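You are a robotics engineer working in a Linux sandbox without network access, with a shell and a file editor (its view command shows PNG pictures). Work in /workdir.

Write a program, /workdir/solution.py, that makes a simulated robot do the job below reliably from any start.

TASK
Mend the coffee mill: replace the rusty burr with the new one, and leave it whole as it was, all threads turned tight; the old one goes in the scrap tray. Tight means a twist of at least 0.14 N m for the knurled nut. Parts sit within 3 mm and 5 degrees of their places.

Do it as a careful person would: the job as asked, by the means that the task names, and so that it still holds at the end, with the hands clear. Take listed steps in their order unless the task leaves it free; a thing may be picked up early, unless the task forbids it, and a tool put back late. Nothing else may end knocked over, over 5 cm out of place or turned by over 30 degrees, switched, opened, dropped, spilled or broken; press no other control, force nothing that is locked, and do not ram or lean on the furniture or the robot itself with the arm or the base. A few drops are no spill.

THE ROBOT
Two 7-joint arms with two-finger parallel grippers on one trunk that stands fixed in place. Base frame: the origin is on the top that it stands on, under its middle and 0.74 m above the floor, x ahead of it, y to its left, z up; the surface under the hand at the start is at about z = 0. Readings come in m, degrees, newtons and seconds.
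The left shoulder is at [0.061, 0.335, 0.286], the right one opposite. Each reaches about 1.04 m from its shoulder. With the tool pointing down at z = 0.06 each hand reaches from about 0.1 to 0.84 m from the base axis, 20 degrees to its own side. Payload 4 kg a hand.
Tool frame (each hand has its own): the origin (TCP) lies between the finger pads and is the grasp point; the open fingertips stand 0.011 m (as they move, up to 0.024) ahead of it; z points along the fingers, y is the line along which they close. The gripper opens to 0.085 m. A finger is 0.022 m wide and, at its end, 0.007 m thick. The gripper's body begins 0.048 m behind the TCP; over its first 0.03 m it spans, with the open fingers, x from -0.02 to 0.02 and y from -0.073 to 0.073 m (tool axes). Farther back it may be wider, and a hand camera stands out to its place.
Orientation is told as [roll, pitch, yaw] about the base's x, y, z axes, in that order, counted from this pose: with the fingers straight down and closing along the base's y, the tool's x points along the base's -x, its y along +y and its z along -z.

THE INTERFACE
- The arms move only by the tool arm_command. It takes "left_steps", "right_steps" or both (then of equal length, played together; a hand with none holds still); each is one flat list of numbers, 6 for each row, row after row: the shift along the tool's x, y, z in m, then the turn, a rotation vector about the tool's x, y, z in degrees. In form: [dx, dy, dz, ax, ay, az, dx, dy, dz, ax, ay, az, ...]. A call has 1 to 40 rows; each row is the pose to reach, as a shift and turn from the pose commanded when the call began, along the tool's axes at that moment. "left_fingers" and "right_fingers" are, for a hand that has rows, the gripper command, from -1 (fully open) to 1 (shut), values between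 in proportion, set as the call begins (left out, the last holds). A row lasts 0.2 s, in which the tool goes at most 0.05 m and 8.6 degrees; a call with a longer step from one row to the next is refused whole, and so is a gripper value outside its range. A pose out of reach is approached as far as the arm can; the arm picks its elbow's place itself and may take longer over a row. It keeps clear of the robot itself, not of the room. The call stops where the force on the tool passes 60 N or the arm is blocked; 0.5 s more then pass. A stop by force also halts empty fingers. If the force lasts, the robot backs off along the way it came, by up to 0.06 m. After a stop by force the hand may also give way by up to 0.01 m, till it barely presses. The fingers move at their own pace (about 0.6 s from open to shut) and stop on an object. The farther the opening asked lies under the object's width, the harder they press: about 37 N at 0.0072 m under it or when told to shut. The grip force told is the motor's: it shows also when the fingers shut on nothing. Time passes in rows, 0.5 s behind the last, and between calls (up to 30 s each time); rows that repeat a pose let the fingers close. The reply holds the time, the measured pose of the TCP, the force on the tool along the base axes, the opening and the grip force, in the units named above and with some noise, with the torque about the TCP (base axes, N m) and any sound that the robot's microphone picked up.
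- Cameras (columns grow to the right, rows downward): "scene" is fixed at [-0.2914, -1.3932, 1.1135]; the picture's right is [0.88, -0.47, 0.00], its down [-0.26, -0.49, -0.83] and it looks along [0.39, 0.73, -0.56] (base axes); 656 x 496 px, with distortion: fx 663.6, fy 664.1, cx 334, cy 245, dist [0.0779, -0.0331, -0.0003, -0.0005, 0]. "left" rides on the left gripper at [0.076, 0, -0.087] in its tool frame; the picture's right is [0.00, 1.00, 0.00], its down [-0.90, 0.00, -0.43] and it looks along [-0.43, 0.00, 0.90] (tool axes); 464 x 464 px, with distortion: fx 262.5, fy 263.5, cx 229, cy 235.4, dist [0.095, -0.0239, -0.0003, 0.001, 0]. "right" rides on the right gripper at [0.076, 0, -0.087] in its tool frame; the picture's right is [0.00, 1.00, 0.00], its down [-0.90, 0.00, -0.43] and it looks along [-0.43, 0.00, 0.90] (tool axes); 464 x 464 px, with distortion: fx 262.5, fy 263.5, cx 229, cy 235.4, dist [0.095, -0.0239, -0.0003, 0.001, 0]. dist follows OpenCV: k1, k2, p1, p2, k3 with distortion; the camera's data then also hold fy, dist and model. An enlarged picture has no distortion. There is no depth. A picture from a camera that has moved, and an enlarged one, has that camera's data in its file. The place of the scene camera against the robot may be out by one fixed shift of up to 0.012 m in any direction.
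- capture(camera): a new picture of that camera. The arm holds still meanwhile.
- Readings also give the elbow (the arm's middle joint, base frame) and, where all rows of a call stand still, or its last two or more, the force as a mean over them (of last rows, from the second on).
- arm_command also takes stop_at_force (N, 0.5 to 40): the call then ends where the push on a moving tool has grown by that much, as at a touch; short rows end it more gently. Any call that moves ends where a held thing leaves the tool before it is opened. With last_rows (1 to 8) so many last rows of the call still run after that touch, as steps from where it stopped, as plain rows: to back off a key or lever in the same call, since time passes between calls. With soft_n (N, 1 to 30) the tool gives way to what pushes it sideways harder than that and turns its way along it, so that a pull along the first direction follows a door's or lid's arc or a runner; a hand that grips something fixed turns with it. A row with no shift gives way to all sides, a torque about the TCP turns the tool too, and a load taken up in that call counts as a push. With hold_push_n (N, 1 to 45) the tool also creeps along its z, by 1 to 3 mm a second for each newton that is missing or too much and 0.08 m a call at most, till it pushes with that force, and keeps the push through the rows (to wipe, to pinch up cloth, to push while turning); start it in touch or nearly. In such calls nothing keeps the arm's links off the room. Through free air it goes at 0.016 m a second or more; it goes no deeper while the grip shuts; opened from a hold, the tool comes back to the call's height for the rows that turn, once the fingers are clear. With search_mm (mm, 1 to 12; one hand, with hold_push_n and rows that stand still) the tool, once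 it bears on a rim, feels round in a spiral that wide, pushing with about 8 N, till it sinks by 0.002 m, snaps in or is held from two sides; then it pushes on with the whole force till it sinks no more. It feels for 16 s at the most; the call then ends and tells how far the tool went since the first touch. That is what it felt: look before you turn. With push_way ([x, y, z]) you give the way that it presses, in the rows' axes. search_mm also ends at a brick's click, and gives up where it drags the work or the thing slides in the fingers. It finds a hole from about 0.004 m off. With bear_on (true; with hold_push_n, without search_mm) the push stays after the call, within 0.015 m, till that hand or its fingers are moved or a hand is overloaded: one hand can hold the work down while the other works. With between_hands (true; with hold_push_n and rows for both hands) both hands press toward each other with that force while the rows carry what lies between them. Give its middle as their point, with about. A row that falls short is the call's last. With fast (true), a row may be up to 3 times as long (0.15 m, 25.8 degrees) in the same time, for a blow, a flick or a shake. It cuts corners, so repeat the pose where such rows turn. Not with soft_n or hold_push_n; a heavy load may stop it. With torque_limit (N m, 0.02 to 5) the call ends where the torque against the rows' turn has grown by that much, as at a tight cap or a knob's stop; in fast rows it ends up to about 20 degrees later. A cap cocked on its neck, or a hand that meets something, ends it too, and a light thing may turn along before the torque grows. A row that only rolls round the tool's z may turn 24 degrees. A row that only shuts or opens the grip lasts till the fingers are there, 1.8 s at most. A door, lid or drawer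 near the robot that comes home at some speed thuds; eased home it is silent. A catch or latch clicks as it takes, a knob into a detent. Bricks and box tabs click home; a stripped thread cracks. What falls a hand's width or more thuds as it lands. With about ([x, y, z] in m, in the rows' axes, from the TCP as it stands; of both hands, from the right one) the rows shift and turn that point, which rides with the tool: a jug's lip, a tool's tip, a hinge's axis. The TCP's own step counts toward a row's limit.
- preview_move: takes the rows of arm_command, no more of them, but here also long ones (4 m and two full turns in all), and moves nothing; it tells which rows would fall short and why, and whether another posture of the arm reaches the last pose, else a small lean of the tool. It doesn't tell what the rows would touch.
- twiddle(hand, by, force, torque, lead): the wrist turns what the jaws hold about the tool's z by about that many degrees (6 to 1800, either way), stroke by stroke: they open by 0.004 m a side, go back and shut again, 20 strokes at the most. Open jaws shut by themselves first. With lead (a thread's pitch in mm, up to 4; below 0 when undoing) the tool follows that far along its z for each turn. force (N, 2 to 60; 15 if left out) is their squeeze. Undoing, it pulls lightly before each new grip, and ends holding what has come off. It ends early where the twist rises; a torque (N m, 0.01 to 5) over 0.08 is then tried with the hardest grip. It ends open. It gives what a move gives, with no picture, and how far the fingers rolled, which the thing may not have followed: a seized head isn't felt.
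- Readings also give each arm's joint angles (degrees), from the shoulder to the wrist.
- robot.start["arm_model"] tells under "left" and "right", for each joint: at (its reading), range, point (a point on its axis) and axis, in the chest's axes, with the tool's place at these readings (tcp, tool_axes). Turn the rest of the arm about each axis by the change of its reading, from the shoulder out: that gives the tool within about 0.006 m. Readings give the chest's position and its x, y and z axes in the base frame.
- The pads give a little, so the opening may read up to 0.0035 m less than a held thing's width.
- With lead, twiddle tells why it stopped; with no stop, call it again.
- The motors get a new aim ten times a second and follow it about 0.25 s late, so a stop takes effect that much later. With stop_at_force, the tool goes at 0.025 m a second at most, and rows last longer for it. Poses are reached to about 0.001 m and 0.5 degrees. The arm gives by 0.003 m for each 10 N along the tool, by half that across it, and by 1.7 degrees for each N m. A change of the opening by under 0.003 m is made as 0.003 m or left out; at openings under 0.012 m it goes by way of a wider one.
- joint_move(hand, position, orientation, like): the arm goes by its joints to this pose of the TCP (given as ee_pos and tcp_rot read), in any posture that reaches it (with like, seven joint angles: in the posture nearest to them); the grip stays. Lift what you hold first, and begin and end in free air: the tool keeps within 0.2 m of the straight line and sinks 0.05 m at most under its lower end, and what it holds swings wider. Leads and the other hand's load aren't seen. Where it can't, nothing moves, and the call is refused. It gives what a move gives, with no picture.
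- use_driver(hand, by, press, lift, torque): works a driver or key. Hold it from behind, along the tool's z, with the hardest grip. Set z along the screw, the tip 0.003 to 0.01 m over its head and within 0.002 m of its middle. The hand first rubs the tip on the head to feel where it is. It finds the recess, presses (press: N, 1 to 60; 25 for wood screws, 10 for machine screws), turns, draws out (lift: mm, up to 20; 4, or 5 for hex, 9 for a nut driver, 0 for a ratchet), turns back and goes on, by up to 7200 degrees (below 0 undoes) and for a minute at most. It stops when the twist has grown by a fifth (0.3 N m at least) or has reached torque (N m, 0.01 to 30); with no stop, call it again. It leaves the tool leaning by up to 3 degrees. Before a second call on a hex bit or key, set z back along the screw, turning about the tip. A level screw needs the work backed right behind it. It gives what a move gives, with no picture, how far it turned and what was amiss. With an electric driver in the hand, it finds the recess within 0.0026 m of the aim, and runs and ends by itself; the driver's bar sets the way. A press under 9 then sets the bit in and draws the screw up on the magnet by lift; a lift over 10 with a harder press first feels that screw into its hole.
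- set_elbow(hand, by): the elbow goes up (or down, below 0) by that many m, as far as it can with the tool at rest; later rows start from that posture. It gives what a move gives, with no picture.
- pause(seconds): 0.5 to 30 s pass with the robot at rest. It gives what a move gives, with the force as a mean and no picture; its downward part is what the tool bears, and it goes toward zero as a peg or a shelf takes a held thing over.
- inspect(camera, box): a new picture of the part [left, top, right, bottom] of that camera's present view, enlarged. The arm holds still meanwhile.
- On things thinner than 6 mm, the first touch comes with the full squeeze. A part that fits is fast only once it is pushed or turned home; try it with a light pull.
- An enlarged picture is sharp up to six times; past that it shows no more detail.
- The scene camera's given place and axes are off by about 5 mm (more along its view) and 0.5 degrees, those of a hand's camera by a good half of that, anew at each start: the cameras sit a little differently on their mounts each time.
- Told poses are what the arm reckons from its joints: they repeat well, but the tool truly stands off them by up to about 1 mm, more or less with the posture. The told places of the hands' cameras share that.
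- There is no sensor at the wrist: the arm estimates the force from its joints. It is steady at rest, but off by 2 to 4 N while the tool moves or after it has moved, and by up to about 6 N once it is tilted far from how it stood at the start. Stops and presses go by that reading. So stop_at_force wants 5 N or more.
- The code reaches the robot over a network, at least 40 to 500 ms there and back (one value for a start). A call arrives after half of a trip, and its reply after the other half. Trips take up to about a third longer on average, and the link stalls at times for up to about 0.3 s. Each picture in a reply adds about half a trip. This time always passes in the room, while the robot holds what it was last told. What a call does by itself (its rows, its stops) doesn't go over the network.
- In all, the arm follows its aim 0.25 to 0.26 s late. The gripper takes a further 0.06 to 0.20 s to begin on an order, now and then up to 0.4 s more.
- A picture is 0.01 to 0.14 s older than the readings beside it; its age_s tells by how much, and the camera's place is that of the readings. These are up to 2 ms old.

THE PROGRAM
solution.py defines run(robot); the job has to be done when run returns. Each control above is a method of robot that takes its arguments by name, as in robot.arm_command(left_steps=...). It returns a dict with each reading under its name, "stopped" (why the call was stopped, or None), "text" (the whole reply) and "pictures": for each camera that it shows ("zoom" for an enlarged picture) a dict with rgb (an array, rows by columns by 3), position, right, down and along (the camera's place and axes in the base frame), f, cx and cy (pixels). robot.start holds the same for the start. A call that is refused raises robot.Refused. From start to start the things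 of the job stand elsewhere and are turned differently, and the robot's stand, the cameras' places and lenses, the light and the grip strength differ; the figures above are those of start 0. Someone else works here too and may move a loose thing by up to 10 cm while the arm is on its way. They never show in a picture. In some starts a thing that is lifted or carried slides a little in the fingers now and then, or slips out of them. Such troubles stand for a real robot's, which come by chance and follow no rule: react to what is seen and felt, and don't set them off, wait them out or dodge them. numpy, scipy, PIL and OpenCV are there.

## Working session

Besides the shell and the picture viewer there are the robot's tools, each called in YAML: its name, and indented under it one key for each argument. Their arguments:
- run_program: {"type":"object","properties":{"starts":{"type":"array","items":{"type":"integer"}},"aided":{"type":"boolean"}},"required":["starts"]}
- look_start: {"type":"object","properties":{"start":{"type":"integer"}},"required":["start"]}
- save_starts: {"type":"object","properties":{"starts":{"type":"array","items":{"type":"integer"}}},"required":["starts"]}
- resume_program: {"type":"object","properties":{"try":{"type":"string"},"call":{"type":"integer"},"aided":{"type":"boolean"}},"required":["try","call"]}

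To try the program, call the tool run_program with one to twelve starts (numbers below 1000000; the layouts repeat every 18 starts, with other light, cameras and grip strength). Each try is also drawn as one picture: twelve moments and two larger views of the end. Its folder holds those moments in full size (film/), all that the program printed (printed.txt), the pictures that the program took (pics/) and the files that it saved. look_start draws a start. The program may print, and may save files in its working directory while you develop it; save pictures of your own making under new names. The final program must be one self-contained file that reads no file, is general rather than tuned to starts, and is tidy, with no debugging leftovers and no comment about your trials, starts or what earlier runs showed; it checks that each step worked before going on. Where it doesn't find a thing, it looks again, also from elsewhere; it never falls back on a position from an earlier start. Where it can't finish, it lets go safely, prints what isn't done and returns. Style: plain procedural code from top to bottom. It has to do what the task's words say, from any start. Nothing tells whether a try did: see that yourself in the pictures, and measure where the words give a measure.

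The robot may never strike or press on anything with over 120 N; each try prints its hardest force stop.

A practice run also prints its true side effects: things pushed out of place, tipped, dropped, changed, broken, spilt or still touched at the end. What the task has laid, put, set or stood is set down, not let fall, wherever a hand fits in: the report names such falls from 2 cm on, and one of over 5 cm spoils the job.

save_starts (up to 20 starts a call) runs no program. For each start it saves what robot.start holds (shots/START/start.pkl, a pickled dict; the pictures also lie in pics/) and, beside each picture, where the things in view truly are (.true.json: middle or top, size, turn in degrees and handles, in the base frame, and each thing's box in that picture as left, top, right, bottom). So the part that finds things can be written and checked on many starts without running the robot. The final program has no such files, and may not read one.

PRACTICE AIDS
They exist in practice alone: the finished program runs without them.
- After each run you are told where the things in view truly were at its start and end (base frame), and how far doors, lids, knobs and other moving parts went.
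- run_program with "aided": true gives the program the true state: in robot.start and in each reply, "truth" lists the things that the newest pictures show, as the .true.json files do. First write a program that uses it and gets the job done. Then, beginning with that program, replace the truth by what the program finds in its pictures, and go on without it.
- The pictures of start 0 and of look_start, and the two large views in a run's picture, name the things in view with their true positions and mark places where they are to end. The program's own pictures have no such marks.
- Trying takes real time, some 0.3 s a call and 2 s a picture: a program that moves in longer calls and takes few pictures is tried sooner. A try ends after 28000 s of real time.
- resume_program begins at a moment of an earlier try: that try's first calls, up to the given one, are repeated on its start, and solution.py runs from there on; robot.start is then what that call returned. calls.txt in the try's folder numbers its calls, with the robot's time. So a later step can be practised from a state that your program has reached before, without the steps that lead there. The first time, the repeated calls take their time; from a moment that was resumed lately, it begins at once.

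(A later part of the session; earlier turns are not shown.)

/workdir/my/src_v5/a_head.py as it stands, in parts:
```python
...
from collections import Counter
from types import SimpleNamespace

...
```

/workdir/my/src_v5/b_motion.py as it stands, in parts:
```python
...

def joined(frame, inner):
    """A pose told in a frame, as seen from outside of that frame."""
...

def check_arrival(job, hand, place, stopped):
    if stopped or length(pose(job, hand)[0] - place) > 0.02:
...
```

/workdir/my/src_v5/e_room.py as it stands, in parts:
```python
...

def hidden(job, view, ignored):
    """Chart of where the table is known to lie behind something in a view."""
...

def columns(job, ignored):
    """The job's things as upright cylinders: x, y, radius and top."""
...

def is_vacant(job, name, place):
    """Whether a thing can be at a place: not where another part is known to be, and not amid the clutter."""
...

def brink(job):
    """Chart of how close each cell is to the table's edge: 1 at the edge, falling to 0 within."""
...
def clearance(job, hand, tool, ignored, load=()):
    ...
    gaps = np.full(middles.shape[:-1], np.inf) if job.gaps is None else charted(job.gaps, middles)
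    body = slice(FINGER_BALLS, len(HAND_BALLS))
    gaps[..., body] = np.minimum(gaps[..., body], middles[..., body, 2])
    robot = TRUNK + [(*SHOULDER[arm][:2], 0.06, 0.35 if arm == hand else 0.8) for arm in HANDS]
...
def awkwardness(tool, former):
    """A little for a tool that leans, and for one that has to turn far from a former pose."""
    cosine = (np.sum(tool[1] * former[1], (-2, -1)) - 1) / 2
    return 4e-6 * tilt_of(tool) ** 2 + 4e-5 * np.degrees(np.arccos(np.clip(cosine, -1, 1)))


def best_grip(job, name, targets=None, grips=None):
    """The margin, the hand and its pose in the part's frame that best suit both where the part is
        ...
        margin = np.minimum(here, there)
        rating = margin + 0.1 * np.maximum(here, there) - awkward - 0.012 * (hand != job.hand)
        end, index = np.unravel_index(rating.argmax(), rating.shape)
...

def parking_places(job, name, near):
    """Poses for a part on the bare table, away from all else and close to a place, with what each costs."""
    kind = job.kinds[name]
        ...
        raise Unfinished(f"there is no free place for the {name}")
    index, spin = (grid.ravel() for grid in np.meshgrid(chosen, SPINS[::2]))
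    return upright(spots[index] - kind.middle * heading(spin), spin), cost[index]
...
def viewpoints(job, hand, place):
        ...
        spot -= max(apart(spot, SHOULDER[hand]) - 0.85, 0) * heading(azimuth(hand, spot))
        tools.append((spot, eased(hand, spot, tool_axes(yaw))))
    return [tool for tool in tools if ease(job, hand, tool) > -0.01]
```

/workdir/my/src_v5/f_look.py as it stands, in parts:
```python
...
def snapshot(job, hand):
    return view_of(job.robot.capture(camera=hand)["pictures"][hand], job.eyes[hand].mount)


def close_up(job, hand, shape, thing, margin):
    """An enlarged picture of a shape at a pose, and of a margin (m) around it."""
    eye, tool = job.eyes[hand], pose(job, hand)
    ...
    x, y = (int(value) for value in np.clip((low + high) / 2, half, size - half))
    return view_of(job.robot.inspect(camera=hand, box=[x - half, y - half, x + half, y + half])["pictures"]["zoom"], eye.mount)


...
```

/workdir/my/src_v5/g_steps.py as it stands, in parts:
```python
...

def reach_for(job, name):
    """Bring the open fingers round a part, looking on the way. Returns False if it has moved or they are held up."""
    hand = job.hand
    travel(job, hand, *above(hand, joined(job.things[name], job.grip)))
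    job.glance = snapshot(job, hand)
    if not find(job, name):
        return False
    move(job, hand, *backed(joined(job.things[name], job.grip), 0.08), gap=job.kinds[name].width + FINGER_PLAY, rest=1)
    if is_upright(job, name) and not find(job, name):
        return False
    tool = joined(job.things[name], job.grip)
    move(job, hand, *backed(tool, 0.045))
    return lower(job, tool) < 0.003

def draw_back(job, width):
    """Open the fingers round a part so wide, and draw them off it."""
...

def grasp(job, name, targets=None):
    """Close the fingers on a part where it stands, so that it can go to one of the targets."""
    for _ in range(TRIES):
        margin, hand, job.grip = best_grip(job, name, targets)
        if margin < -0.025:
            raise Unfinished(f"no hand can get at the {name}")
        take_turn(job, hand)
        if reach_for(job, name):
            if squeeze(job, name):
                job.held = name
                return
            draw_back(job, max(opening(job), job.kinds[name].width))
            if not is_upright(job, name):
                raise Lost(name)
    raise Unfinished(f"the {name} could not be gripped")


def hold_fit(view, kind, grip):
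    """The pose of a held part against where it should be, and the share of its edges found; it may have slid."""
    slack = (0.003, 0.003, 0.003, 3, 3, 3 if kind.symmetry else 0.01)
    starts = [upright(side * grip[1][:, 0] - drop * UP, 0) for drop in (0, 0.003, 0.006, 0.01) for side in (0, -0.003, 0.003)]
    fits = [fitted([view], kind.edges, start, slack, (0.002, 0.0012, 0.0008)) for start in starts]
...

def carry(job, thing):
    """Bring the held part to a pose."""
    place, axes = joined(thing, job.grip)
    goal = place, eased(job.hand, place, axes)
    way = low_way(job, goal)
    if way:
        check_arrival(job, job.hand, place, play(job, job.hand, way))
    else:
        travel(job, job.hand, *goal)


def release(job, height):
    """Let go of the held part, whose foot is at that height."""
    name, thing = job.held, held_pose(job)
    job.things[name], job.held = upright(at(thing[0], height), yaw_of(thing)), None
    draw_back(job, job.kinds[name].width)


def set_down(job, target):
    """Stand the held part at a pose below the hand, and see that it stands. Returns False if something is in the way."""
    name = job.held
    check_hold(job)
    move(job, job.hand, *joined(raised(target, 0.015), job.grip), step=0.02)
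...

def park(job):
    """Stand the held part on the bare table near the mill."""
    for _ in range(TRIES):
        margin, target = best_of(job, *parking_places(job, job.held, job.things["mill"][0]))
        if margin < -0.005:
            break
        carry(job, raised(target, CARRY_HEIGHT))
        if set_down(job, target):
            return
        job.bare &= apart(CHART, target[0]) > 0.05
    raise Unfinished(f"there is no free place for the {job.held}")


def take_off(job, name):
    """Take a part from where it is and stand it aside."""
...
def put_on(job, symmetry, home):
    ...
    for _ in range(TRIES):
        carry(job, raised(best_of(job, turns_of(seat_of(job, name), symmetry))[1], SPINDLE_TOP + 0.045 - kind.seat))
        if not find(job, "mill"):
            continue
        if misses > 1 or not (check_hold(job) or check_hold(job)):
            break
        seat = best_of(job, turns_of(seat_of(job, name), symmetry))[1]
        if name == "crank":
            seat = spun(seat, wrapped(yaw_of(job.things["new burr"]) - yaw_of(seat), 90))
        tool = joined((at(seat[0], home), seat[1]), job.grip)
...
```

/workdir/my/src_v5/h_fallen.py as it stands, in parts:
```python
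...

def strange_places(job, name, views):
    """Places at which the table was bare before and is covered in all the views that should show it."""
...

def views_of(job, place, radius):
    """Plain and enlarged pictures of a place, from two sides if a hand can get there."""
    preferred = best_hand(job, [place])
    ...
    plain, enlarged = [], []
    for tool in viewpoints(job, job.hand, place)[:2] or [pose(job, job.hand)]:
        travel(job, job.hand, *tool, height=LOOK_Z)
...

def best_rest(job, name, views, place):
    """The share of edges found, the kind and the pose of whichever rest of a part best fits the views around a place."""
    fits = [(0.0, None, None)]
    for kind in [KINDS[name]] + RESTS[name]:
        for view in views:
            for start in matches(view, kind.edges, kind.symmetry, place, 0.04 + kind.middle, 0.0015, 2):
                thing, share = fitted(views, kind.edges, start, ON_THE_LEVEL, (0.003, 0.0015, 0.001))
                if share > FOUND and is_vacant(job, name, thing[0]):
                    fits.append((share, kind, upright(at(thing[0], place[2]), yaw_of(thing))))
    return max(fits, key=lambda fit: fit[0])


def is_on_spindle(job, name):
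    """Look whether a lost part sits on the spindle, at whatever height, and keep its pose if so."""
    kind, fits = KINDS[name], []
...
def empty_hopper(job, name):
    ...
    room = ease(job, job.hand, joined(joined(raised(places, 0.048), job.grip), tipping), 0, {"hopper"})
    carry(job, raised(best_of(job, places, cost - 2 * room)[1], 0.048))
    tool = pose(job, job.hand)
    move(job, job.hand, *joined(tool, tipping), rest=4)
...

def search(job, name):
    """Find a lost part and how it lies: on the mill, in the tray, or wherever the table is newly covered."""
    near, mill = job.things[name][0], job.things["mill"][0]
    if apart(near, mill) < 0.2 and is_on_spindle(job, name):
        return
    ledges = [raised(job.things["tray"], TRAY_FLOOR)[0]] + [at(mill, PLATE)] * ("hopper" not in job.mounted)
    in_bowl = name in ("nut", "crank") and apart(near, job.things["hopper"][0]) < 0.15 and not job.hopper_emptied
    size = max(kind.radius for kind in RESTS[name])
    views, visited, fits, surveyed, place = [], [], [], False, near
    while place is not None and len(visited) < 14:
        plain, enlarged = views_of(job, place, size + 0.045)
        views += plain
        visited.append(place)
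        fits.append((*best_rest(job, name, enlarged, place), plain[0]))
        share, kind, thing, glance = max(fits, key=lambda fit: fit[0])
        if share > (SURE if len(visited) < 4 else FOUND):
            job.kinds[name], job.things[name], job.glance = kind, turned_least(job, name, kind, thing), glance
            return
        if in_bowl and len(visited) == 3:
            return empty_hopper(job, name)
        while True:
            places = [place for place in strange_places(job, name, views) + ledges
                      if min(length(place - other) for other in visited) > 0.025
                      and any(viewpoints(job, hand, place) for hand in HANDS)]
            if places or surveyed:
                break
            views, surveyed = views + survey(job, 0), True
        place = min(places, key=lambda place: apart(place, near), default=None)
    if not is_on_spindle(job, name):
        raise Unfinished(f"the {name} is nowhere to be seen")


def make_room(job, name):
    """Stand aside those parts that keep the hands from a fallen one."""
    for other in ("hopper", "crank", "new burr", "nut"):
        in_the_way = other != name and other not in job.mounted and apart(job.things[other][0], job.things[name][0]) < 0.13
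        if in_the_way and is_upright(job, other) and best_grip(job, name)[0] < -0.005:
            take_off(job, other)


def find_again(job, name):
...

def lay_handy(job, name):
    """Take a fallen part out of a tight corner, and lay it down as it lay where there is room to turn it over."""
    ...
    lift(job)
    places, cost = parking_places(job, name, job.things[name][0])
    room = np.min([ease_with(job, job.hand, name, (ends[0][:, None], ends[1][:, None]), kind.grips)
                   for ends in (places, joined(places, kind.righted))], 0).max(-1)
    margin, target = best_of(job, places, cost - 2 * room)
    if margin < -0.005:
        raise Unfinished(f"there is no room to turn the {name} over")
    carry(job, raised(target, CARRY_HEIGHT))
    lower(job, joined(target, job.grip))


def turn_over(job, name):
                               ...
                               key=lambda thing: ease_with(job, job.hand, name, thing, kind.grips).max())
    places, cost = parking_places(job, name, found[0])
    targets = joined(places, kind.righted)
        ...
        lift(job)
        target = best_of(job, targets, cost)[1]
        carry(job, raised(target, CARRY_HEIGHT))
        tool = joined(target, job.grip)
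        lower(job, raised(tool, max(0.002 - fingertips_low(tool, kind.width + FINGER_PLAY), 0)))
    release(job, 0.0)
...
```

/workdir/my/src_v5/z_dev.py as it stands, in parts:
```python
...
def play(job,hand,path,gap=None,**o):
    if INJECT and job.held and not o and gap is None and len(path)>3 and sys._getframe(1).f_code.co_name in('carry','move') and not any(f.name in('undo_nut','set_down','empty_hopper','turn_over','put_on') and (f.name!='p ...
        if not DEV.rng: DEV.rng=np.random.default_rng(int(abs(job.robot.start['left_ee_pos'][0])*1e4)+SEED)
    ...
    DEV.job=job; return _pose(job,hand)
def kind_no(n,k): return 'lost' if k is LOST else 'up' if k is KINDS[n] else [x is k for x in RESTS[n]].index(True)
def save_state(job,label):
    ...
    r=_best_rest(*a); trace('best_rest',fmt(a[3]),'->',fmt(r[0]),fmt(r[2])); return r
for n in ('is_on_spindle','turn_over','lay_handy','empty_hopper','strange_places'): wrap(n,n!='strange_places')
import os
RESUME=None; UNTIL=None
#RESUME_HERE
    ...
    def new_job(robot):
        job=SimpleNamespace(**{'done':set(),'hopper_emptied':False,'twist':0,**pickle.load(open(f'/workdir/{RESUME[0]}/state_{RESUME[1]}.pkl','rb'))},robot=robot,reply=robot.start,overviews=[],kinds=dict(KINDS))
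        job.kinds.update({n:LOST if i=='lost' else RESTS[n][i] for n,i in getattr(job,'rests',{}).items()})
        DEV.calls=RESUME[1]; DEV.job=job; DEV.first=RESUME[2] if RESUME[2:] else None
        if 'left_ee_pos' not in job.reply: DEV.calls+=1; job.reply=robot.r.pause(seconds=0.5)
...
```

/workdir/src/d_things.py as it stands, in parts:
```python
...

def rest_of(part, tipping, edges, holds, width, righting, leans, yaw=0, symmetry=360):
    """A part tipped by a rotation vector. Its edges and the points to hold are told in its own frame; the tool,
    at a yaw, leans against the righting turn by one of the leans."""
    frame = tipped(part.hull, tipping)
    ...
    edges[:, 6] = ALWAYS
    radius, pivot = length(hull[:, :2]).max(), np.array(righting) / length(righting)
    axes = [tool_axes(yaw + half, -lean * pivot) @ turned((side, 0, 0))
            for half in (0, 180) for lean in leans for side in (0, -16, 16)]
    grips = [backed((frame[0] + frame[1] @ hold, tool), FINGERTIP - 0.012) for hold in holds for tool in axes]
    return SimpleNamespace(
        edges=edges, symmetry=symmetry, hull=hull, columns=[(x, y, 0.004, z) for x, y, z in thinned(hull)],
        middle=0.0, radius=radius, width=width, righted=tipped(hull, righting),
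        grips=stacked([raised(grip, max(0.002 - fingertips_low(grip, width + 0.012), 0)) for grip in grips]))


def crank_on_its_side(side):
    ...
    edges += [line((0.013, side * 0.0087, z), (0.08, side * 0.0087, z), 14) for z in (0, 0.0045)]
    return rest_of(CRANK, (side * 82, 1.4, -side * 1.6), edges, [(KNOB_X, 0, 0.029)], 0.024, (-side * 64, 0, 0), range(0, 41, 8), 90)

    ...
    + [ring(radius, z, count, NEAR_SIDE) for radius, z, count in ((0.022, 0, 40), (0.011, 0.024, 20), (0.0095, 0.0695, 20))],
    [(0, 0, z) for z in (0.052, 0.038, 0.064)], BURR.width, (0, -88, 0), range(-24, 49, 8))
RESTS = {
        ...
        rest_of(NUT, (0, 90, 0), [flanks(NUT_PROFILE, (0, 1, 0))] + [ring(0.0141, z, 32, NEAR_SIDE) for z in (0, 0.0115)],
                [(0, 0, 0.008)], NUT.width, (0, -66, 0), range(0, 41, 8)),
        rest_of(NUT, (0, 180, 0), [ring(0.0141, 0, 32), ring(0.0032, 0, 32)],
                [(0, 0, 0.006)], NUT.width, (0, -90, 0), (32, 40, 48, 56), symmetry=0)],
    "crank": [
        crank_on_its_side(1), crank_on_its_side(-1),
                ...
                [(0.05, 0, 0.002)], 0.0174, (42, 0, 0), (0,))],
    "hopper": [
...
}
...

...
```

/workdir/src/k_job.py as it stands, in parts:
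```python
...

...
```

View /workdir/my/a.png

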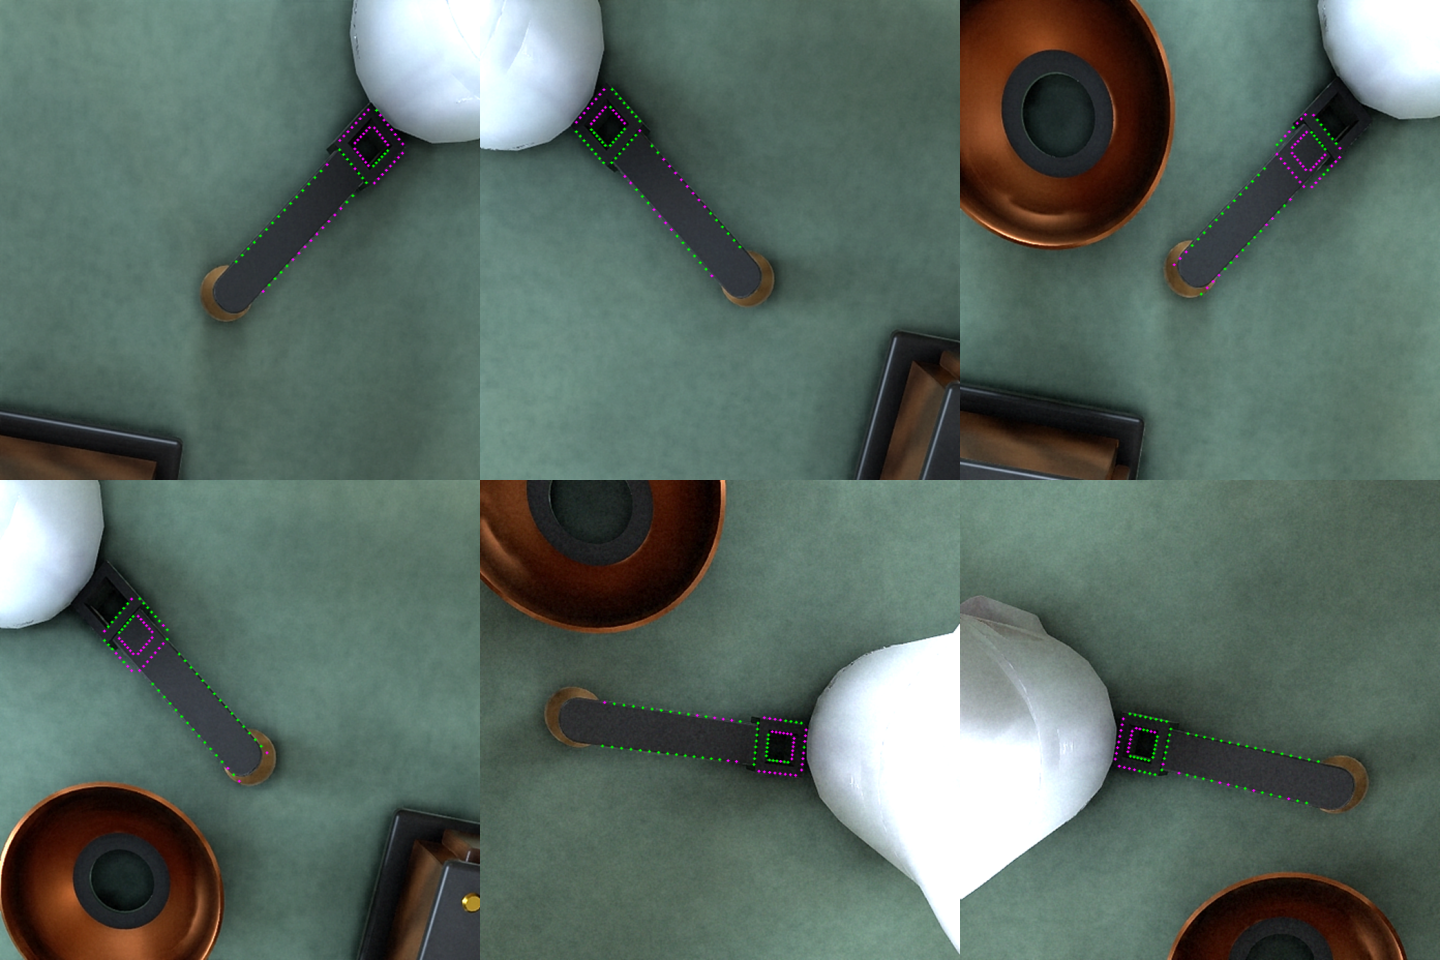

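```bash
cd /workdir; python - <<'E'
from ed import *
# --- things
sub('d_things','''rest_of(CRANK, (0, -163.5, 0), [oblong(0.0118, 0.0118, 0, 8), oblong(0.0063, 0.0063, 0, 6)]
                + [line((0.014, y, 0), (0.085, y, 0), 16) for y in (-0.0087, 0.0087)],
''','''rest_of(CRANK, (0, -163.5, 0), [oblong(0.0118, 0.0118, 0, 6), oblong(0.0063, 0.0063, 0, 3)]
                + [line((0.014, y, 0), (0.085, y, 0), 16) for y in (-0.0087, 0.0087)]
                + [arc[arc[:, 0] > KNOB_X] for arc in (ring(0.0087, 0, 16, x=KNOB_X), ring(0.0122, 0.03, 24, x=KNOB_X))],
''')
sub('d_things','''def rest_of(part,''','''def grips_off_the_table(holds, width):
    """Tool poses from pairs of a point between the fingertips and the tool's axes, raised clear of the table."""
    grips = [backed(hold, FINGERTIP - 0.012) for hold in holds]
    return stacked([raised(grip, max(0.002 - fingertips_low(grip, width + 0.012), 0)) for grip in grips])


def rest_of(part,''')
sub('d_things','''    grips = [backed((frame[0] + frame[1] @ hold, tool), FINGERTIP - 0.012) for hold in holds for tool in axes]
''','')
sub('d_things','''        grips=stacked([raised(grip, max(0.002 - fingertips_low(grip, width + 0.012), 0)) for grip in grips]))
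''','''        grips=grips_off_the_table([(frame[0] + frame[1] @ hold, tool) for hold in holds for tool in axes], width))


def cornered(part, *holds):
    """An upright part with steeply leaning grips, at points and yaws, that serve to get it out of a tight corner."""
    holds = [(np.array(point), tool_axes(yaw) @ turned((0, pitch, 0)))
             for point, yaws in holds for yaw in yaws for pitch in range(-48, 49, 12)]
    return SimpleNamespace(**{**vars(part), "grips": grips_off_the_table(holds, part.width)})
''')
sub('d_things','''LOST = SimpleNamespace''','''CORNERED = {
    "nut": cornered(NUT, ((0, 0, 0.006), ALL_ROUND)),
    "crank": cornered(CRANK, ((0, 0, 0.006), (0, 180)), ((KNOB_X, 0, 0.029), ALL_ROUND)),
    **dict.fromkeys(("rusty burr", "new burr"), cornered(BURR, ((0, 0, 0.06), ALL_ROUND))),
}
LOST = SimpleNamespace''')
# --- room
cut('e_room','def hidden(','def columns(','')
sub('e_room','''    body = slice(FINGER_BALLS, len(HAND_BALLS))
''','''    gaps[..., :FINGER_BALLS] += 0.015       # the chart errs on the safe side by about so much
    body = slice(FINGER_BALLS, len(HAND_BALLS))
''')
cut('e_room','def is_vacant(','def brink(','''def loose_parts(job, name):
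    """The other parts that are known to be somewhere on the table."""
    return [other for other in RESTS if other in job.things and other not in {name, job.held} | job.mounted
            and job.kinds[other] is not LOST]


def is_vacant(job, name, place):
    """Whether a thing can be at a place: not where the mill or another part is, and not amid the clutter."""
    return (all(length(job.things[other][0] - place) > 0.02 for other in loose_parts(job, name) if name != "tray")
            and (name == "mill" or length(job.things["mill"][0] - place) > 0.065)
            and (job.gaps is None or charted(table_room(job, job.things), place[None])[0] > -0.02))


''')
cut('e_room','def best_grip(','    for hand in HANDS:\n        here','''def best_grip(job, name, targets=None, failed=()):
    """The margin, the hand and its pose in the part's frame that best suit both where the part is
    and one of the poses to which it may go. Grips like those that have failed are shunned."""
    grips, options = job.kinds[name].grips, []
    tools = joined(job.things[name], grips)
    shunned = sum(0.015 * (angle_between(grips, grip) < 25) for grip in failed)
''')
sub('e_room','np.maximum(here, there) - awkward - 0.012','np.maximum(here, there) - awkward - shunned - 0.012')
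sub('e_room','''    cosine = (np.sum(tool[1] * former[1], (-2, -1)) - 1) / 2
    return 4e-6 * tilt_of(tool) ** 2 + 4e-5 * np.degrees(np.arccos(np.clip(cosine, -1, 1)))''','''    return 4e-6 * tilt_of(tool) ** 2 + 4e-5 * angle_between(tool, former)''')
sub('b_motion','''def joined(''','''def angle_between(one, other):
    return np.degrees(np.arccos(np.clip((np.sum(one[1] * other[1], (-2, -1)) - 1) / 2, -1, 1)))


def joined(''')
# --- look
sub('f_look','''    return view_of(job.robot.capture(camera=hand)["pictures"][hand], job.eyes[hand].mount)
''','''    view = view_of(job.robot.capture(camera=hand)["pictures"][hand], job.eyes[hand].mount)
    view.hand, view.tool = hand, pose(job, hand)
    return view
''')
sub('f_look','''    """An enlarged picture of a shape at a pose, and of a margin (m) around it."""''','''    """An enlarged picture of a shape at a pose and of a margin (m) around it, brightened if it is dark."""''')
sub('f_look','''    return view_of(job.robot.inspect(camera=hand, box=[x - half, y - half, x + half, y + half])["pictures"]["zoom"], eye.mount)
''','''    reply = job.robot.inspect(camera=hand, box=[x - half, y - half, x + half, y + half])
    view = view_of(reply["pictures"]["zoom"], eye.mount)
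    view.rgb = view.rgb * np.clip(100 / (float(np.percentile(view.rgb, 70)) + 1), 1, 2.5).astype(np.float32)
    return view
''')
# --- steps
cut('g_steps','def reach_for(','def draw_back(','''def reach_for(job, name):
    """Bring the open fingers close to a part, looking on the way. Returns False if it has moved."""
    hand = job.hand
    travel(job, hand, *above(hand, joined(job.things[name], job.grip)))
    job.glance = snapshot(job, hand)
    if not find(job, name):
        return False
    move(job, hand, *backed(joined(job.things[name], job.grip), 0.08), gap=job.kinds[name].width + FINGER_PLAY, rest=1)
    return not is_upright(job, name) or find(job, name)


''')
cut('g_steps','def grasp(','def hold_fit(','''def grasp(job, name, targets=None):
    """Close the fingers on a part where it stands, so that it can go to one of the targets."""
    failed = []
    for _ in range(TRIES):
        margin, hand, job.grip = best_grip(job, name, targets, failed)
        if margin < -0.012:
            break
        take_turn(job, hand)
        if not reach_for(job, name):
            continue
        tool = joined(job.things[name], job.grip)
        move(job, hand, *backed(tool, 0.045))
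        if lower(job, tool) < 0.003 and squeeze(job, name):
            job.held = name
            return
        draw_back(job, job.kinds[name].width if opening(job) < 0.03 else opening(job) - FINGER_PLAY / 2)
        failed.append(job.grip)
    raise Lost(name)


''')
E
grep -n "best_grip(" src/*.py
```

```text
src/e_room.py:129:def best_grip(job, name, targets=None, failed=()):
src/g_steps.py:51:        margin, hand, job.grip = best_grip(job, name, targets, failed)
src/h_fallen.py:112:        if in_the_way and is_upright(job, other) and best_grip(job, name)[0] < -0.005:
src/h_fallen.py:145:    if best_grip(job, name, targets)[0] < 0:
src/k_job.py:20:    if not is_in_tray(job) or best_grip(job, "rusty burr")[0] > -0.005:
```

```bash
cd /workdir; python - <<'E'
from ed import *
sub('e_room','def best_grip(job, name, targets=None, failed=()):','def best_grip(job, name, targets=None):')
sub('e_room','''    shunned = sum(0.015 * (angle_between(grips, grip) < 25) for grip in failed)
''','''    shunned = sum(0.015 * (angle_between(tools, tool) < 25) * (length(tools[0] - tool[0]) < 0.02) for tool in job.failed_grips)
''')
sub('g_steps','''    failed = []
''','')
sub('g_steps','targets, failed)','targets)')
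sub('g_steps','''        draw_back(job, job.kinds[name].width if opening(job) < 0.03 else opening(job) - FINGER_PLAY / 2)
        failed.append(job.grip)
''','''        draw_back(job, job.kinds[name].width)
        job.failed_grips.append(tool)
        if not is_upright(job, name):
            break
''')
cut('g_steps','def carry(','def release(','''def carry(job, thing):
    """Bring the held part to a pose. Returns whether it got there."""
    place, axes = joined(thing, job.grip)
    goal = place, eased(job.hand, place, axes)
    way = low_way(job, goal)
    stopped = play(job, job.hand, way) if way else go_over(job, job.hand, *goal, TRAVEL_Z)
    return has_arrived(job, job.hand, place, stopped)


def carry_to_table(job, poses, cost, height=CARRY_HEIGHT):
    """Bring the held part above the best of some poses on the table that it gets to, and return that pose."""
    for _ in range(TRIES):
        margin, target = best_of(job, poses, cost)
        if margin < -0.005:
            break
        if carry(job, raised(target, height)):
            return target
        cost = cost + (apart(poses[0], target[0]) < 0.08)
    raise Unfinished(f"there is no free place for the {job.held}")


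''')
cut('g_steps','def park(','def take_off(','''def park(job):
    """Stand the held part on the bare table near the mill."""
    for _ in range(TRIES):
        target = carry_to_table(job, *parking_places(job, job.held, job.things["mill"][0]))
        if set_down(job, target):
            return
        job.bare &= apart(CHART, target[0]) > 0.05
    raise Unfinished(f"the {job.held} could not be set down")


''')
sub('g_steps','''        carry(job, raised(best_of(job, turns_of(seat_of(job, name), symmetry))[1], SPINDLE_TOP + 0.045 - kind.seat))
        if not find(job, "mill"):
''','''        seat = best_of(job, turns_of(seat_of(job, name), symmetry))[1]
        if not (carry(job, raised(seat, SPINDLE_TOP + 0.045 - kind.seat)) and find(job, "mill")):
''')
cut('b_motion','def check_arrival(',None,'''def go_over(job, hand, place, axes, height):
    """Up, across above everything, and down to the pose. Returns why the robot stopped early, or None."""
    start, start_axes = pose(job, hand)
    stopped = None
    if start[2] < height - 0.01:
        stopped = move(job, hand, at(start, height), eased(hand, at(start, height), start_axes))
    high = at(place, max(place[2], height))
    stopped = stopped or swing(job, hand, high, eased(hand, high, axes))
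    if place[2] < height:
        stopped = stopped or move(job, hand, place, axes)
    return stopped


def has_arrived(job, hand, place, stopped):
    return not stopped and length(pose(job, hand)[0] - place) < 0.02


def travel(job, hand, place, axes, height=TRAVEL_Z):
    """Take the empty hand to a pose, with a second try if it falls short."""
    if not any(has_arrived(job, hand, place, go_over(job, hand, place, axes, height + more)) for more in (0, 0.08)):
        raise Unfinished(f"the {hand} hand did not get to {np.round(place, 3)}")

''')
# --- fallen
cut('h_fallen','def strange_places(','def views_of(','''def newly_covered(job, name, before):
    """Take an earlier overview anew. Returns the places at which the table has since been covered by something unknown."""
    take_turn(job, before.hand)
    travel(job, job.hand, *before.tool)
    now, cells = snapshot(job, job.hand), level_grid(CHART_MIDDLE, CHART_REACH, 0.005, 0.005)
    shown = past_the_fingers(now)
    for other in loose_parts(job, name):
        spots = pixels(now, placed(job.kinds[other].hull, job.things[other])[:, :3])
        cv2.fillConvexPoly(shown, cv2.convexHull(spots.astype(np.int32)), 0)
    shown = sampled(cv2.erode(shown, np.ones((7, 7))), pixels(now, cells)) > 0.5
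    table = np.median(np.dstack(tints(before))[bare_table(before) > 0], 0)
    old, new = (sampled(np.dstack(tints(view)), pixels(view, cells)) for view in (before, now))
    covered = shown & (length(old - table) < 0.6 * length(table)) & (length(new - old) > 0.45 * length(table))
    patches, count = ndimage.label(ndimage.binary_opening(covered, np.ones((2, 2))))
    return [at(cells[patches == index + 1].mean(0), 0) for index in range(count) if np.sum(patches == index + 1) > 7]


def places_to_search(job, name):
    """One after another: where a part was lost, the tray and the mill's plate if they are near, and what has been
    newly covered on the table, going by the nearest overviews first."""
    near = job.things[name][0]
    ledges = [raised(job.things["tray"], TRAY_FLOOR)[0]] + [at(job.things["mill"][0], PLATE)] * ("hopper" not in job.mounted)
    visited = [near] + [place for place in ledges if apart(place, near) < 0.2]
    yield from visited
    for before in sorted(job.overviews, key=lambda view: apart(view.position + 0.4 * view.axes[:, 2], near)):
        if ease(job, before.hand, before.tool) > -0.01 and bare_table(before).any():
            for place in sorted(newly_covered(job, name, before), key=lambda place: apart(place, near)):
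                if min(length(place - other) for other in visited) > 0.02:
                    visited.append(place)
                    yield place


''')
cut('h_fallen','def search(','def lay_handy(','''def search(job, name):
    """Find a lost part and how it lies, or tip it out of the hopper."""
    near, size = job.things[name][0], max(kind.radius for kind in RESTS[name])
    if apart(near, job.things["mill"][0]) < 0.2 and is_on_spindle(job, name):
        return
    fits = []
    for place in places_to_search(job, name):
        plain, enlarged = views_of(job, place, size + 0.045)
        fits.append((*best_rest(job, name, enlarged, place), plain[0]))
        if fits[-1][0] > SURE:
            break
    share, kind, thing, glance = max(fits, key=lambda fit: fit[0])
    if share > FOUND:
        job.kinds[name], job.things[name], job.glance = kind, turned_least(job, name, kind, thing), glance
    elif name in ("nut", "crank") and apart(near, job.things["hopper"][0]) < 0.15 and not job.hopper_emptied:
        empty_hopper(job, name)
    elif not is_on_spindle(job, name):
        raise Unfinished(f"the {name} is nowhere to be seen")


def is_cramped(job, name):
    return name not in job.mounted and job.kinds[name] is not LOST and best_grip(job, name)[0] < 0


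def stand_aside(job, name):
    """Stand an upright part on a free place, taking it out of a tight corner if need be."""
    if is_cramped(job, name):
        job.kinds[name] = CORNERED.get(name, KINDS[name])
    take_off(job, name)
    job.kinds[name] = KINDS[name]


def find_again(job, name):
    """Find a lost part, and see to it that there is room to grip it."""
    search(job, name)
    if is_upright(job, name) and is_cramped(job, name) and name != "rusty burr":
        stand_aside(job, name)
    for other in loose_parts(job, name):
        if is_cramped(job, name) and is_upright(job, other) and apart(job.things[other][0], job.things[name][0]) < 0.13:
            stand_aside(job, other)


''')
sub('h_fallen','''    carry(job, raised(best_of(job, places, cost - 2 * room)[1], 0.048))
''','''    carry_to_table(job, places, cost - 2 * room, 0.048)
''')
sub('h_fallen','''    margin, target = best_of(job, places, cost - 2 * room)
    if margin < -0.005:
        raise Unfinished(f"there is no room to turn the {name} over")
    carry(job, raised(target, CARRY_HEIGHT))
    lower(job, joined(target, job.grip))
''','''    lower(job, joined(carry_to_table(job, places, cost - 2 * room), job.grip))
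''')
sub('h_fallen','''        target = best_of(job, targets, cost)[1]
        carry(job, raised(target, CARRY_HEIGHT))
        tool = joined(target, job.grip)
''','''        tool = joined(carry_to_table(job, targets, cost), job.grip)
''')
sub('k_job','''            carry(job, raised(best_of(job, tray_places(job))[1], CARRY_HEIGHT))
            if find(job, "tray") and set_down(job, best_of(job, tray_places(job))[1]):
''','''            arrived = carry(job, raised(best_of(job, tray_places(job))[1], CARRY_HEIGHT))
            if arrived and find(job, "tray") and set_down(job, best_of(job, tray_places(job))[1]):
''')
sub('k_job','calibrated=set(), eyes={}, overviews=[])','failed_grips=[], calibrated=set(), eyes={}, overviews=[])')
sub('k_job','has slipped away; looking for it.','is not in the fingers; looking for it.')
E
```

```text
(no output)
```

```bash
cd /workdir; python - <<'E'
from ed import *
cut('h_fallen','def is_cramped(','def lay_handy(','''def is_cramped(job, name):
    return name not in job.mounted and job.kinds[name] is not LOST and best_grip(job, name)[0] < 0


def find_again(job, name):
    """Find a lost part, and stand aside those others that keep the hands from it."""
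    search(job, name)
    if name in CORNERED and is_upright(job, name) and is_cramped(job, name):
        job.kinds[name] = CORNERED[name]
    for other in sorted(set(loose_parts(job, name)) - job.done):
        if is_upright(job, other) and apart(job.things[other][0], job.things[name][0]) < 0.13 and is_cramped(job, name):
            take_off(job, other)


''')
sub('g_steps','''    lift(job)
    park(job)

''','''    lift(job)
    park(job)
    job.kinds[name] = KINDS[name]

''')
sub('k_job','''    if "rusty burr" in job.mounted:
''','''    steps += [(f"get the {name} out of its corner", take_off, name) for name in parts if job.kinds[name] is CORNERED.get(name)]
    if "rusty burr" in job.mounted:
''')
sub('e_room','''        tools.append((spot, eased''','''        spot += max(0.15 - apart(spot, ORIGIN), 0) * at(spot, 0) / apart(spot, ORIGIN)
        tools.append((spot, eased''')
sub('h_fallen','from two sides if a hand can get there','from all the sides to which a hand can get')
sub('h_fallen','viewpoints(job, job.hand, place)[:2] or','viewpoints(job, job.hand, place) or')
cut('h_fallen','def best_rest(','def is_on_spindle(','''def best_rest(job, name, views, place):
    """The share of edges found, the kind and the pose of whichever rest of a part best fits two views around a place."""
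    fits = [(0.0, None, None)]
    for kind in [KINDS[name]] + RESTS[name]:
        starts = [start for view in views
                  for start in matches(view, kind.edges, kind.symmetry, place, 0.04 + kind.middle, 0.0015, 2)]
        for start, pair in product(starts, combinations(views, min(len(views), 2))):
            thing, share = fitted(pair, kind.edges, start, ON_THE_LEVEL, (0.003, 0.0015, 0.001))
            if share > FOUND and is_vacant(job, name, thing[0]):
                fits.append((share, kind, upright(at(thing[0], place[2]), yaw_of(thing))))
    return max(fits, key=lambda fit: fit[0])


''')
sub('a_head','from types import','from itertools import combinations, product\nfrom types import')
# dev
sub('z_dev',"'empty_hopper','strange_places'): wrap(n,n!='strange_places')","'empty_hopper','newly_covered'): wrap(n,n!='newly_covered')")
sub('z_dev',"def kind_no(n,k): return 'lost' if k is LOST else","def kind_no(n,k): return 'lost' if k is LOST else 'corner' if k is CORNERED.get(n) else")
sub('z_dev',"LOST if i=='lost' else RESTS[n][i]","LOST if i=='lost' else CORNERED[n] if i=='corner' else RESTS[n][i]")
sub('z_dev',"{'done':set(),","{'done':set(),'failed_grips':[],")
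sub('z_dev',"        DEV.calls=RESUME[1];","""        for l in pickle.load(open(f'/workdir/runs/{ORIG or RESUME[0][5:]}/log.pkl','rb')):
            if l['call']=='capture' and 'tray' not in l['things'] and l['opening']>0.08:
                p=dict(l['pic']); p['rgb']=cv2.imdecode(p['rgb'],1); v=view_of(p,l['mount']); v.hand,v.tool=l['hand'],l['pose']; job.overviews.append(v)
        DEV.calls=RESUME[1];""")
sub('z_dev',"RESUME=None; UNTIL=None","RESUME=None; UNTIL=None; ORIG=None")
sub('z_dev',"in('carry','move')","in('carry','move')")
E
grep -n "check_arrival\|hidden(\|make_room" src/*.py
cat > t19.py <<'E'
# margins of the planned grips in logged states
from dv import *
import os,re
def load(run,call):
    job=SimpleNamespace(**{'failed_grips':[],**pickle.load(open(f'runs/{run}/state_{call}.pkl','rb'))}); job.kinds=dict(KINDS)
    job.kinds.update({n:LOST if i=='lost' else CORNERED[n] if i=='corner' else RESTS[n][i] for n,i in job.rests.items()}); return job
if __name__=='__main__':
  for d in sorted(glob.glob('runs/04[02]*')):
    run=os.path.basename(d); out=[]
    for call,step,name in re.findall(r"STATE (\d+) \('(\w+)', \((?:'(.*?)',)?\)\)",open(d+'/trace.txt').read()):
        if step in('find_things','find_again','check_mill','turn_over'): continue
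        job=load(run,call); name=name or {'scrap_rusty_burr':'rusty burr','put_back_nut':'nut'}[step]
        T=None if step=='take_off' else tray_places(job) if name=='rusty burr' else turns_of(seat_of(job,name),{'new burr':90,'nut':0}.get(name,360))
        out.append(f"{name[:3]}{best_grip(job,name,T)[0]*1e3:.0f}")
    print(run,' '.join(out))
E
python t19.py
```

```text
040_start18 nut30 cra30 cra30 hop30 rus25 new30 hop27 cra19 nut22
040_start19 nut30 cra29 hop30 rus17 new29 hop29 cra29 nut30
040_start20 nut30 cra30 hop28 rus22 new29 hop23 cra19 nut30
040_start21 nut30 cra29 hop30 rus19 new29 hop28 cra19 nut30
040_start24 nut30 cra30 hop29 rus9 new30 hop29 cra29 nut30
040_start25 nut30 cra28 hop30 rus29 new29 hop30 cra28 nut28
040_start26 nut30 cra29 hop30 rus27
040_start30 nut30 rus29 new10 hop28 cra28 nut18
042_start22 nut30 cra18 hop30 rus18 rus3 new28 new25 hop30 cra18 nut30
042_start27 nut30 cra30 hop30 hop30 rus24
042_start28 nut30 cra28 hop30 rus15 rus15 new30 hop28 cra27 nut30
042_start29 nut30 cra29 hop30 rus29 rus23 new20 new26 hop29 cra22 nut30
042_start31 nut30 cra29 cra29 hop29 rus25 rus25 new30 hop29 cra22 cra18 cra29 hop29 cra-65
042_start32 nut30 cra29
042_start33 nut30 cra30 hop29 rus20 new30 hop29 cra21 nut30
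042_start34 nut29 cra24 hop30 rus22 new29 hop24 cra18 nut29
042_start35 nut30 cra30
```

```bash
cd /workdir; sed -n '138,141p' runs/042_start32/calls.txt | cut -c1-150; python - <<'E'
from ed import *
sub('z_dev','''    def new_job(robot):
''','''    def new_job(robot):
        global RESUME
        if isinstance(RESUME,list):
            def when(r):
                import re
                for x in open(f'/workdir/{r[0]}/calls.txt'):
                    m=re.findall(r'[0-9.]+',x)
                    if m and m[0].rstrip('.')==str(r[1]): return min(abs(float(y)-robot.start['t']) for y in m[1:4] if y!='.')
            RESUME=min(RESUME,key=when)
''')
E
./build.sh 'RESUME=[("runs/042_start32",139),("runs/042_start35",130),("runs/042_start31",402),("runs/042_start27",196)]; UNTIL=lambda job: all(job.kinds[n] is KINDS[n] for n in KINDS)'
```

```text
138 287.8 s arm_command
139 289.3 s arm_command
140 290.6 s arm_command
141 292.2 s arm_command
1809 solution.py
```

resume_program:
  try: "runs/042_start32"
  call: 139
  aided: true

```text
start 32: the program ran to its end; ended at 374 s after 40 calls; force stops 0; side effects: none; picture: runs/043_start32/film.png
truly, at the start (base frame, m): coffee mill middle [0.428, 0.258, 0.103], turned -141.0 degrees; grounds drawer middle [0.416, 0.272, 0.044], turned -141.0 degrees; new burr middle [0.623, 0.195, 0.041], turned -164.0 degrees; copper hopper middle [0.428, 0.258, 0.144], turned -141.0 degrees; mill crank middle [0.393, 0.231, 0.201], turned -141.0 degrees; knurled nut middle [0.428, 0.258, 0.205], turned -141.0 degrees; rusty burr middle [0.428, 0.258, 0.154], turned -141.0 degrees; leaflet middle [0.304, -0.142, 0.133], turned 179.0 degrees
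truly, at the end (base frame, m): coffee mill middle [0.427, 0.259, 0.103], turned -141.0 degrees; grounds drawer middle [0.416, 0.273, 0.044], turned -141.0 degrees; new burr middle [0.623, 0.195, 0.041], turned -164.0 degrees; copper hopper middle [0.427, 0.259, 0.144], turned -141.0 degrees; mill crank middle [0.291, 0.117, 0.019], turned -140.0 degrees; knurled nut middle [0.491, 0.189, 0.009], turned 62.0 degrees; rusty burr middle [0.427, 0.259, 0.154], turned -142.0 degrees; handmill scrap top [0.32, -0.34, 0.004], turned -100.0 degrees; leaflet middle [0.304, -0.142, 0.133], turned 179.0 degrees; scrap tray middle [0.32, -0.34, 0.014], turned -100.0 degrees
  search crank up [476 116   0]  | true 446,87 z[0.0, 0.038] y-138.0 t0
```

resume_program:
  try: "runs/042_start35"
  call: 130
  aided: true

```text
start 35: the program ran to its end; ended at 404 s after 70 calls; force stops 0; side effects: none; picture: runs/044_start35/film.png
truly, at the start (base frame, m): coffee mill middle [0.2, 0.031, 0.103], turned -106.0 degrees; grounds drawer middle [0.183, 0.036, 0.044], turned -106.0 degrees; new burr middle [0.361, 0.103, 0.041], turned -166.0 degrees; copper hopper middle [0.2, 0.031, 0.144], turned -106.0 degrees; mill crank middle [0.188, -0.011, 0.201], turned -106.0 degrees; knurled nut middle [0.2, 0.031, 0.205], turned -106.0 degrees; rusty burr middle [0.2, 0.031, 0.154], turned -106.0 degrees; handmill scrap top [0.79, -0.03, 0.004], turned -10.0 degrees; leaflet middle [0.499, -0.175, 0.133], turned -90.0 degrees; stoneware weight middle [0.345, 0.353, 0.013], turned -90.0 degrees
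truly, at the end (base frame, m): coffee mill middle [0.2, 0.031, 0.103], turned -105.0 degrees; grounds drawer middle [0.182, 0.036, 0.044], turned -105.0 degrees; new burr middle [0.361, 0.103, 0.041], turned -166.0 degrees; copper hopper middle [0.2, 0.032, 0.144], turned -106.0 degrees; mill crank middle [0.41, 0.241, 0.019], turned 37.0 degrees; rusty burr middle [0.2, 0.032, 0.154], turned -105.0 degrees; stoneware weight middle [0.345, 0.353, 0.013], turned -90.0 degrees; press grid middle [0.36, 0.44, 0.016], turned -90.0 degrees; screw lid middle [0.255, 0.425, 0.022], turned -90.0 degrees; orange t-shirt middle [0.757, 0.331, 0.036], its own corners (two of the hem, then the upper outer ends) [[0.836, 0.335, 0.005], [0.764, 0.327, 0.005], [0.708, 0.429, 0.005], [0.812, 0.254, 0.005]], the middle of its top edge [0.673, 0.354, 0.009], 20% lying open; enamel basin middle [0.76, 0.34, 0.04], turned 90.0 degrees; jar of red cabbage middle [0.295, 0.56, 0.07], turned -90.0 degrees; leaflet middle [0.499, -0.175, 0.133], turned -90.0 degrees; scrap tray middle [0.79, -0.03, 0.014], turned -10.0 degrees; leaflet middle [0.529, 0.68, 0.133], turned -90.0 degrees
  search crank up [ 62 -45   0]  | true 105,-44 z[0.0, 0.038] y-1.0 t0
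```

resume_program:
  try: "runs/042_start31"
  call: 402
  aided: true

```text
start 31: the program ran to its end; ended at 1035 s after 147 calls; force stops 0; side effects: none; picture: runs/045_start31/film.png
truly, at the start (base frame, m): coffee mill middle [0.228, -0.067, 0.103], turned -92.0 degrees; grounds drawer middle [0.21, -0.066, 0.044], turned -92.0 degrees; new burr middle [0.281, 0.076, 0.041], turned 91.0 degrees; copper hopper middle [0.228, -0.067, 0.144], turned -92.0 degrees; mill crank middle [0.226, -0.111, 0.201], turned -92.0 degrees; knurled nut middle [0.228, -0.067, 0.205], turned -92.0 degrees; rusty burr middle [0.228, -0.067, 0.154], turned -92.0 degrees; leaflet middle [0.47, -0.254, 0.133], turned -82.0 degrees; stoneware weight middle [0.345, 0.253, 0.013], turned -90.0 degrees; press grid middle [0.36, 0.34, 0.016], turned -90.0 degrees; screw lid middle [0.255, 0.325, 0.022], turned -90.0 degrees
truly, at the end (base frame, m): coffee mill middle [0.228, -0.067, 0.103], turned -92.0 degrees; grounds drawer middle [0.21, -0.066, 0.044], turned -92.0 degrees; new burr middle [0.228, -0.067, 0.154], turned 81.0 degrees; copper hopper middle [0.228, -0.067, 0.144], turned -89.0 degrees; mill crank middle [0.118, -0.242, 0.008], turned 52.0 degrees; knurled nut middle [0.19, 0.099, 0.009], turned 128.0 degrees
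  search crank 2 [ 119 -242    0]  | true 118,-242 z[-0.025, 0.042] y52.0 t164
The crank is not in the fingers; looking for it.
  from [ 119 -242    0] call 436
  search crank 2 [ 119 -242    0]  | true 118,-242 z[-0.025, 0.042] y52.0 t164
The crank is not in the fingers; looking for it.
  from [ 119 -242    0] call 448
  search crank 2 [ 119 -242    0]  | true 118,-242 z[-0.025, 0.042] y52.0 t164
The crank is not in the fingers; looking for it.
  from [ 119 -242    0] call 460
  search crank 2 [ 119 -242    0]  | true 118,-242 z[-0.025, 0.042] y52.0 t164
The crank is not in the fingers; looking for it.
  from [ 119 -242    0] call 472
  search crank 2 [ 119 -242    0]  | true 118,-242 z[-0.025, 0.042] y52.0 t164
The crank is not in the fingers; looking for it.
  from [ 119 -242    0] call 484
  search crank 2 [ 119 -242    0]  | true 118,-242 z[-0.025, 0.042] y52.0 t164
The crank is not in the fingers; looking for it.
  from [ 119 -242    0] call 496
  search crank 2 [ 119 -242    0]  | true 118,-242 z[-0.025, 0.042] y52.0 t164
The crank is not in the fingers; looking for it.
  from [ 119 -242    0] call 508
  search crank 2 [ 120 -242    0]  | true 118,-242 z[-0.025, 0.042] y52.0 t164
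The crank is not in the fingers; looking for it.
  from [ 120 -242    0] call 520
  search crank 2 [ 119 -242    0]  | true 118,-242 z[-0.025, 0.042] y52.0 t164
The crank is not in the fingers; looking for it.
  from [ 119 -242    0] call 532
  search crank 2 [ 119 -242    0]  | true 118,-242 z[-0.025, 0.042] y52.0 t164
The crank is not in the fingers; looking for it.
  from [ 119 -242    0] call 544
Stopped: all tries to find the crank again have failed. Not done: find the crank again; put on the crank; put on the nut and turn it tight; check the mill.
```

```bash
cd /workdir; python - <<'E'
from ed import *
sub('d_things','righting, leans, yaw=0, symmetry=360):','righting, leans=range(-56, 57, 8), yaw=0, symmetry=360):')
sub('d_things','''at a yaw, leans against the righting turn by one of the leans."""''','''at a yaw, may lean about the line along which it closes."""''')
sub('d_things','''    radius, pivot = length(hull[:, :2]).max(), np.array(righting) / length(righting)
    axes = [tool_axes(yaw + half, -lean * pivot) @''','''    axes = [tool_axes(yaw + half, lean * heading(yaw + 90)) @''')
sub('d_things','middle=0.0, radius=radius,','middle=0.0, radius=length(hull[:, :2]).max(),')
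sub('d_things','(-side * 64, 0, 0), range(0, 41, 8), 90)','(-side * 64, 0, 0), yaw=90)')
sub('d_things','(0, -88, 0), range(-24, 49, 8))','(0, -88, 0))')
sub('d_things','(0, -66, 0), range(0, 41, 8))','(0, -66, 0))')
sub('d_things','(0, -90, 0), (32, 40, 48, 56), symmetry=0)','(0, -90, 0), symmetry=0)')
sub('d_things','[(0.05, 0, 0.002)], 0.0174, (42, 0, 0), (0,))','[(x, 0, 0.002) for x in (0.05, 0.065)], 0.0174, (42, 0, 0))')
sub('e_room','''def parking_places(job, name, near):
    """Poses for a part on the bare table, away from all else and close to a place, with what each costs."""''','''def parking_places(job, name, near, every=1):
    """Poses for a part on the bare table, away from all else and close to a place, with what each costs;
    every thins them out."""''')
sub('e_room','index, spin = (grid.ravel() for','index, spin = (grid.ravel()[::every] for')
sub('h_fallen','parking_places(job, name, job.things[name][0])','parking_places(job, name, job.things[name][0], 7)')
sub('h_fallen','parking_places(job, name, found[0])','parking_places(job, name, found[0], 7)')
E
grep STATE runs/045_start31/trace.txt | head -3
./build.sh 'RESUME=[("runs/042_start32",139),("runs/042_start35",130),("runs/042_start31",402),("runs/042_start27",196)]; UNTIL=lambda job: all(job.kinds[n] is KINDS[n] for n in KINDS) or DEV.calls>RESUME[1]+170'
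```

```text
STATE 403 ('find_again', ('crank',))
STATE 436 ('turn_over', ('crank',))
STATE 438 ('find_again', ('crank',))
1809 solution.py
```

resume_program:
  try: "runs/042_start31"
  call: 402
  aided: true

```text
start 31: the program ran to its end; ended at 788 s after 60 calls; force stops 0; side effects: none; picture: runs/046_start31/film.png
truly, at the start (base frame, m): coffee mill middle [0.228, -0.067, 0.103], turned -92.0 degrees; grounds drawer middle [0.21, -0.066, 0.044], turned -92.0 degrees; new burr middle [0.281, 0.076, 0.041], turned 91.0 degrees; copper hopper middle [0.228, -0.067, 0.144], turned -92.0 degrees; mill crank middle [0.226, -0.111, 0.201], turned -92.0 degrees; knurled nut middle [0.228, -0.067, 0.205], turned -92.0 degrees; rusty burr middle [0.228, -0.067, 0.154], turned -92.0 degrees; leaflet middle [0.47, -0.254, 0.133], turned -82.0 degrees; stoneware weight middle [0.345, 0.253, 0.013], turned -90.0 degrees; press grid middle [0.36, 0.34, 0.016], turned -90.0 degrees; screw lid middle [0.255, 0.325, 0.022], turned -90.0 degrees
truly, at the end (base frame, m): coffee mill middle [0.228, -0.067, 0.103], turned -92.0 degrees; grounds drawer middle [0.21, -0.066, 0.044], turned -92.0 degrees; new burr middle [0.228, -0.067, 0.154], turned 81.0 degrees; copper hopper middle [0.228, -0.067, 0.144], turned -89.0 degrees; mill crank middle [0.412, 0.125, 0.008], turned 152.0 degrees; knurled nut middle [0.19, 0.099, 0.009], turned 128.0 degrees; stoneware weight middle [0.345, 0.253, 0.013], turned -90.0 degrees; screw lid middle [0.255, 0.325, 0.022], turned -90.0 degrees; press grid middle [0.36, 0.34, 0.016], turned -90.0 degrees; leaflet middle [0.47, -0.254, 0.133], turned -82.0 degrees
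  search crank 2 [ 119 -242    0]  | true 118,-242 z[-0.025, 0.042] y52.0 t164
  from [414 133   0] call 451
  search crank up [454 102   0]  | true 412,125 z[-0.025, 0.042] y152.0 t164
```

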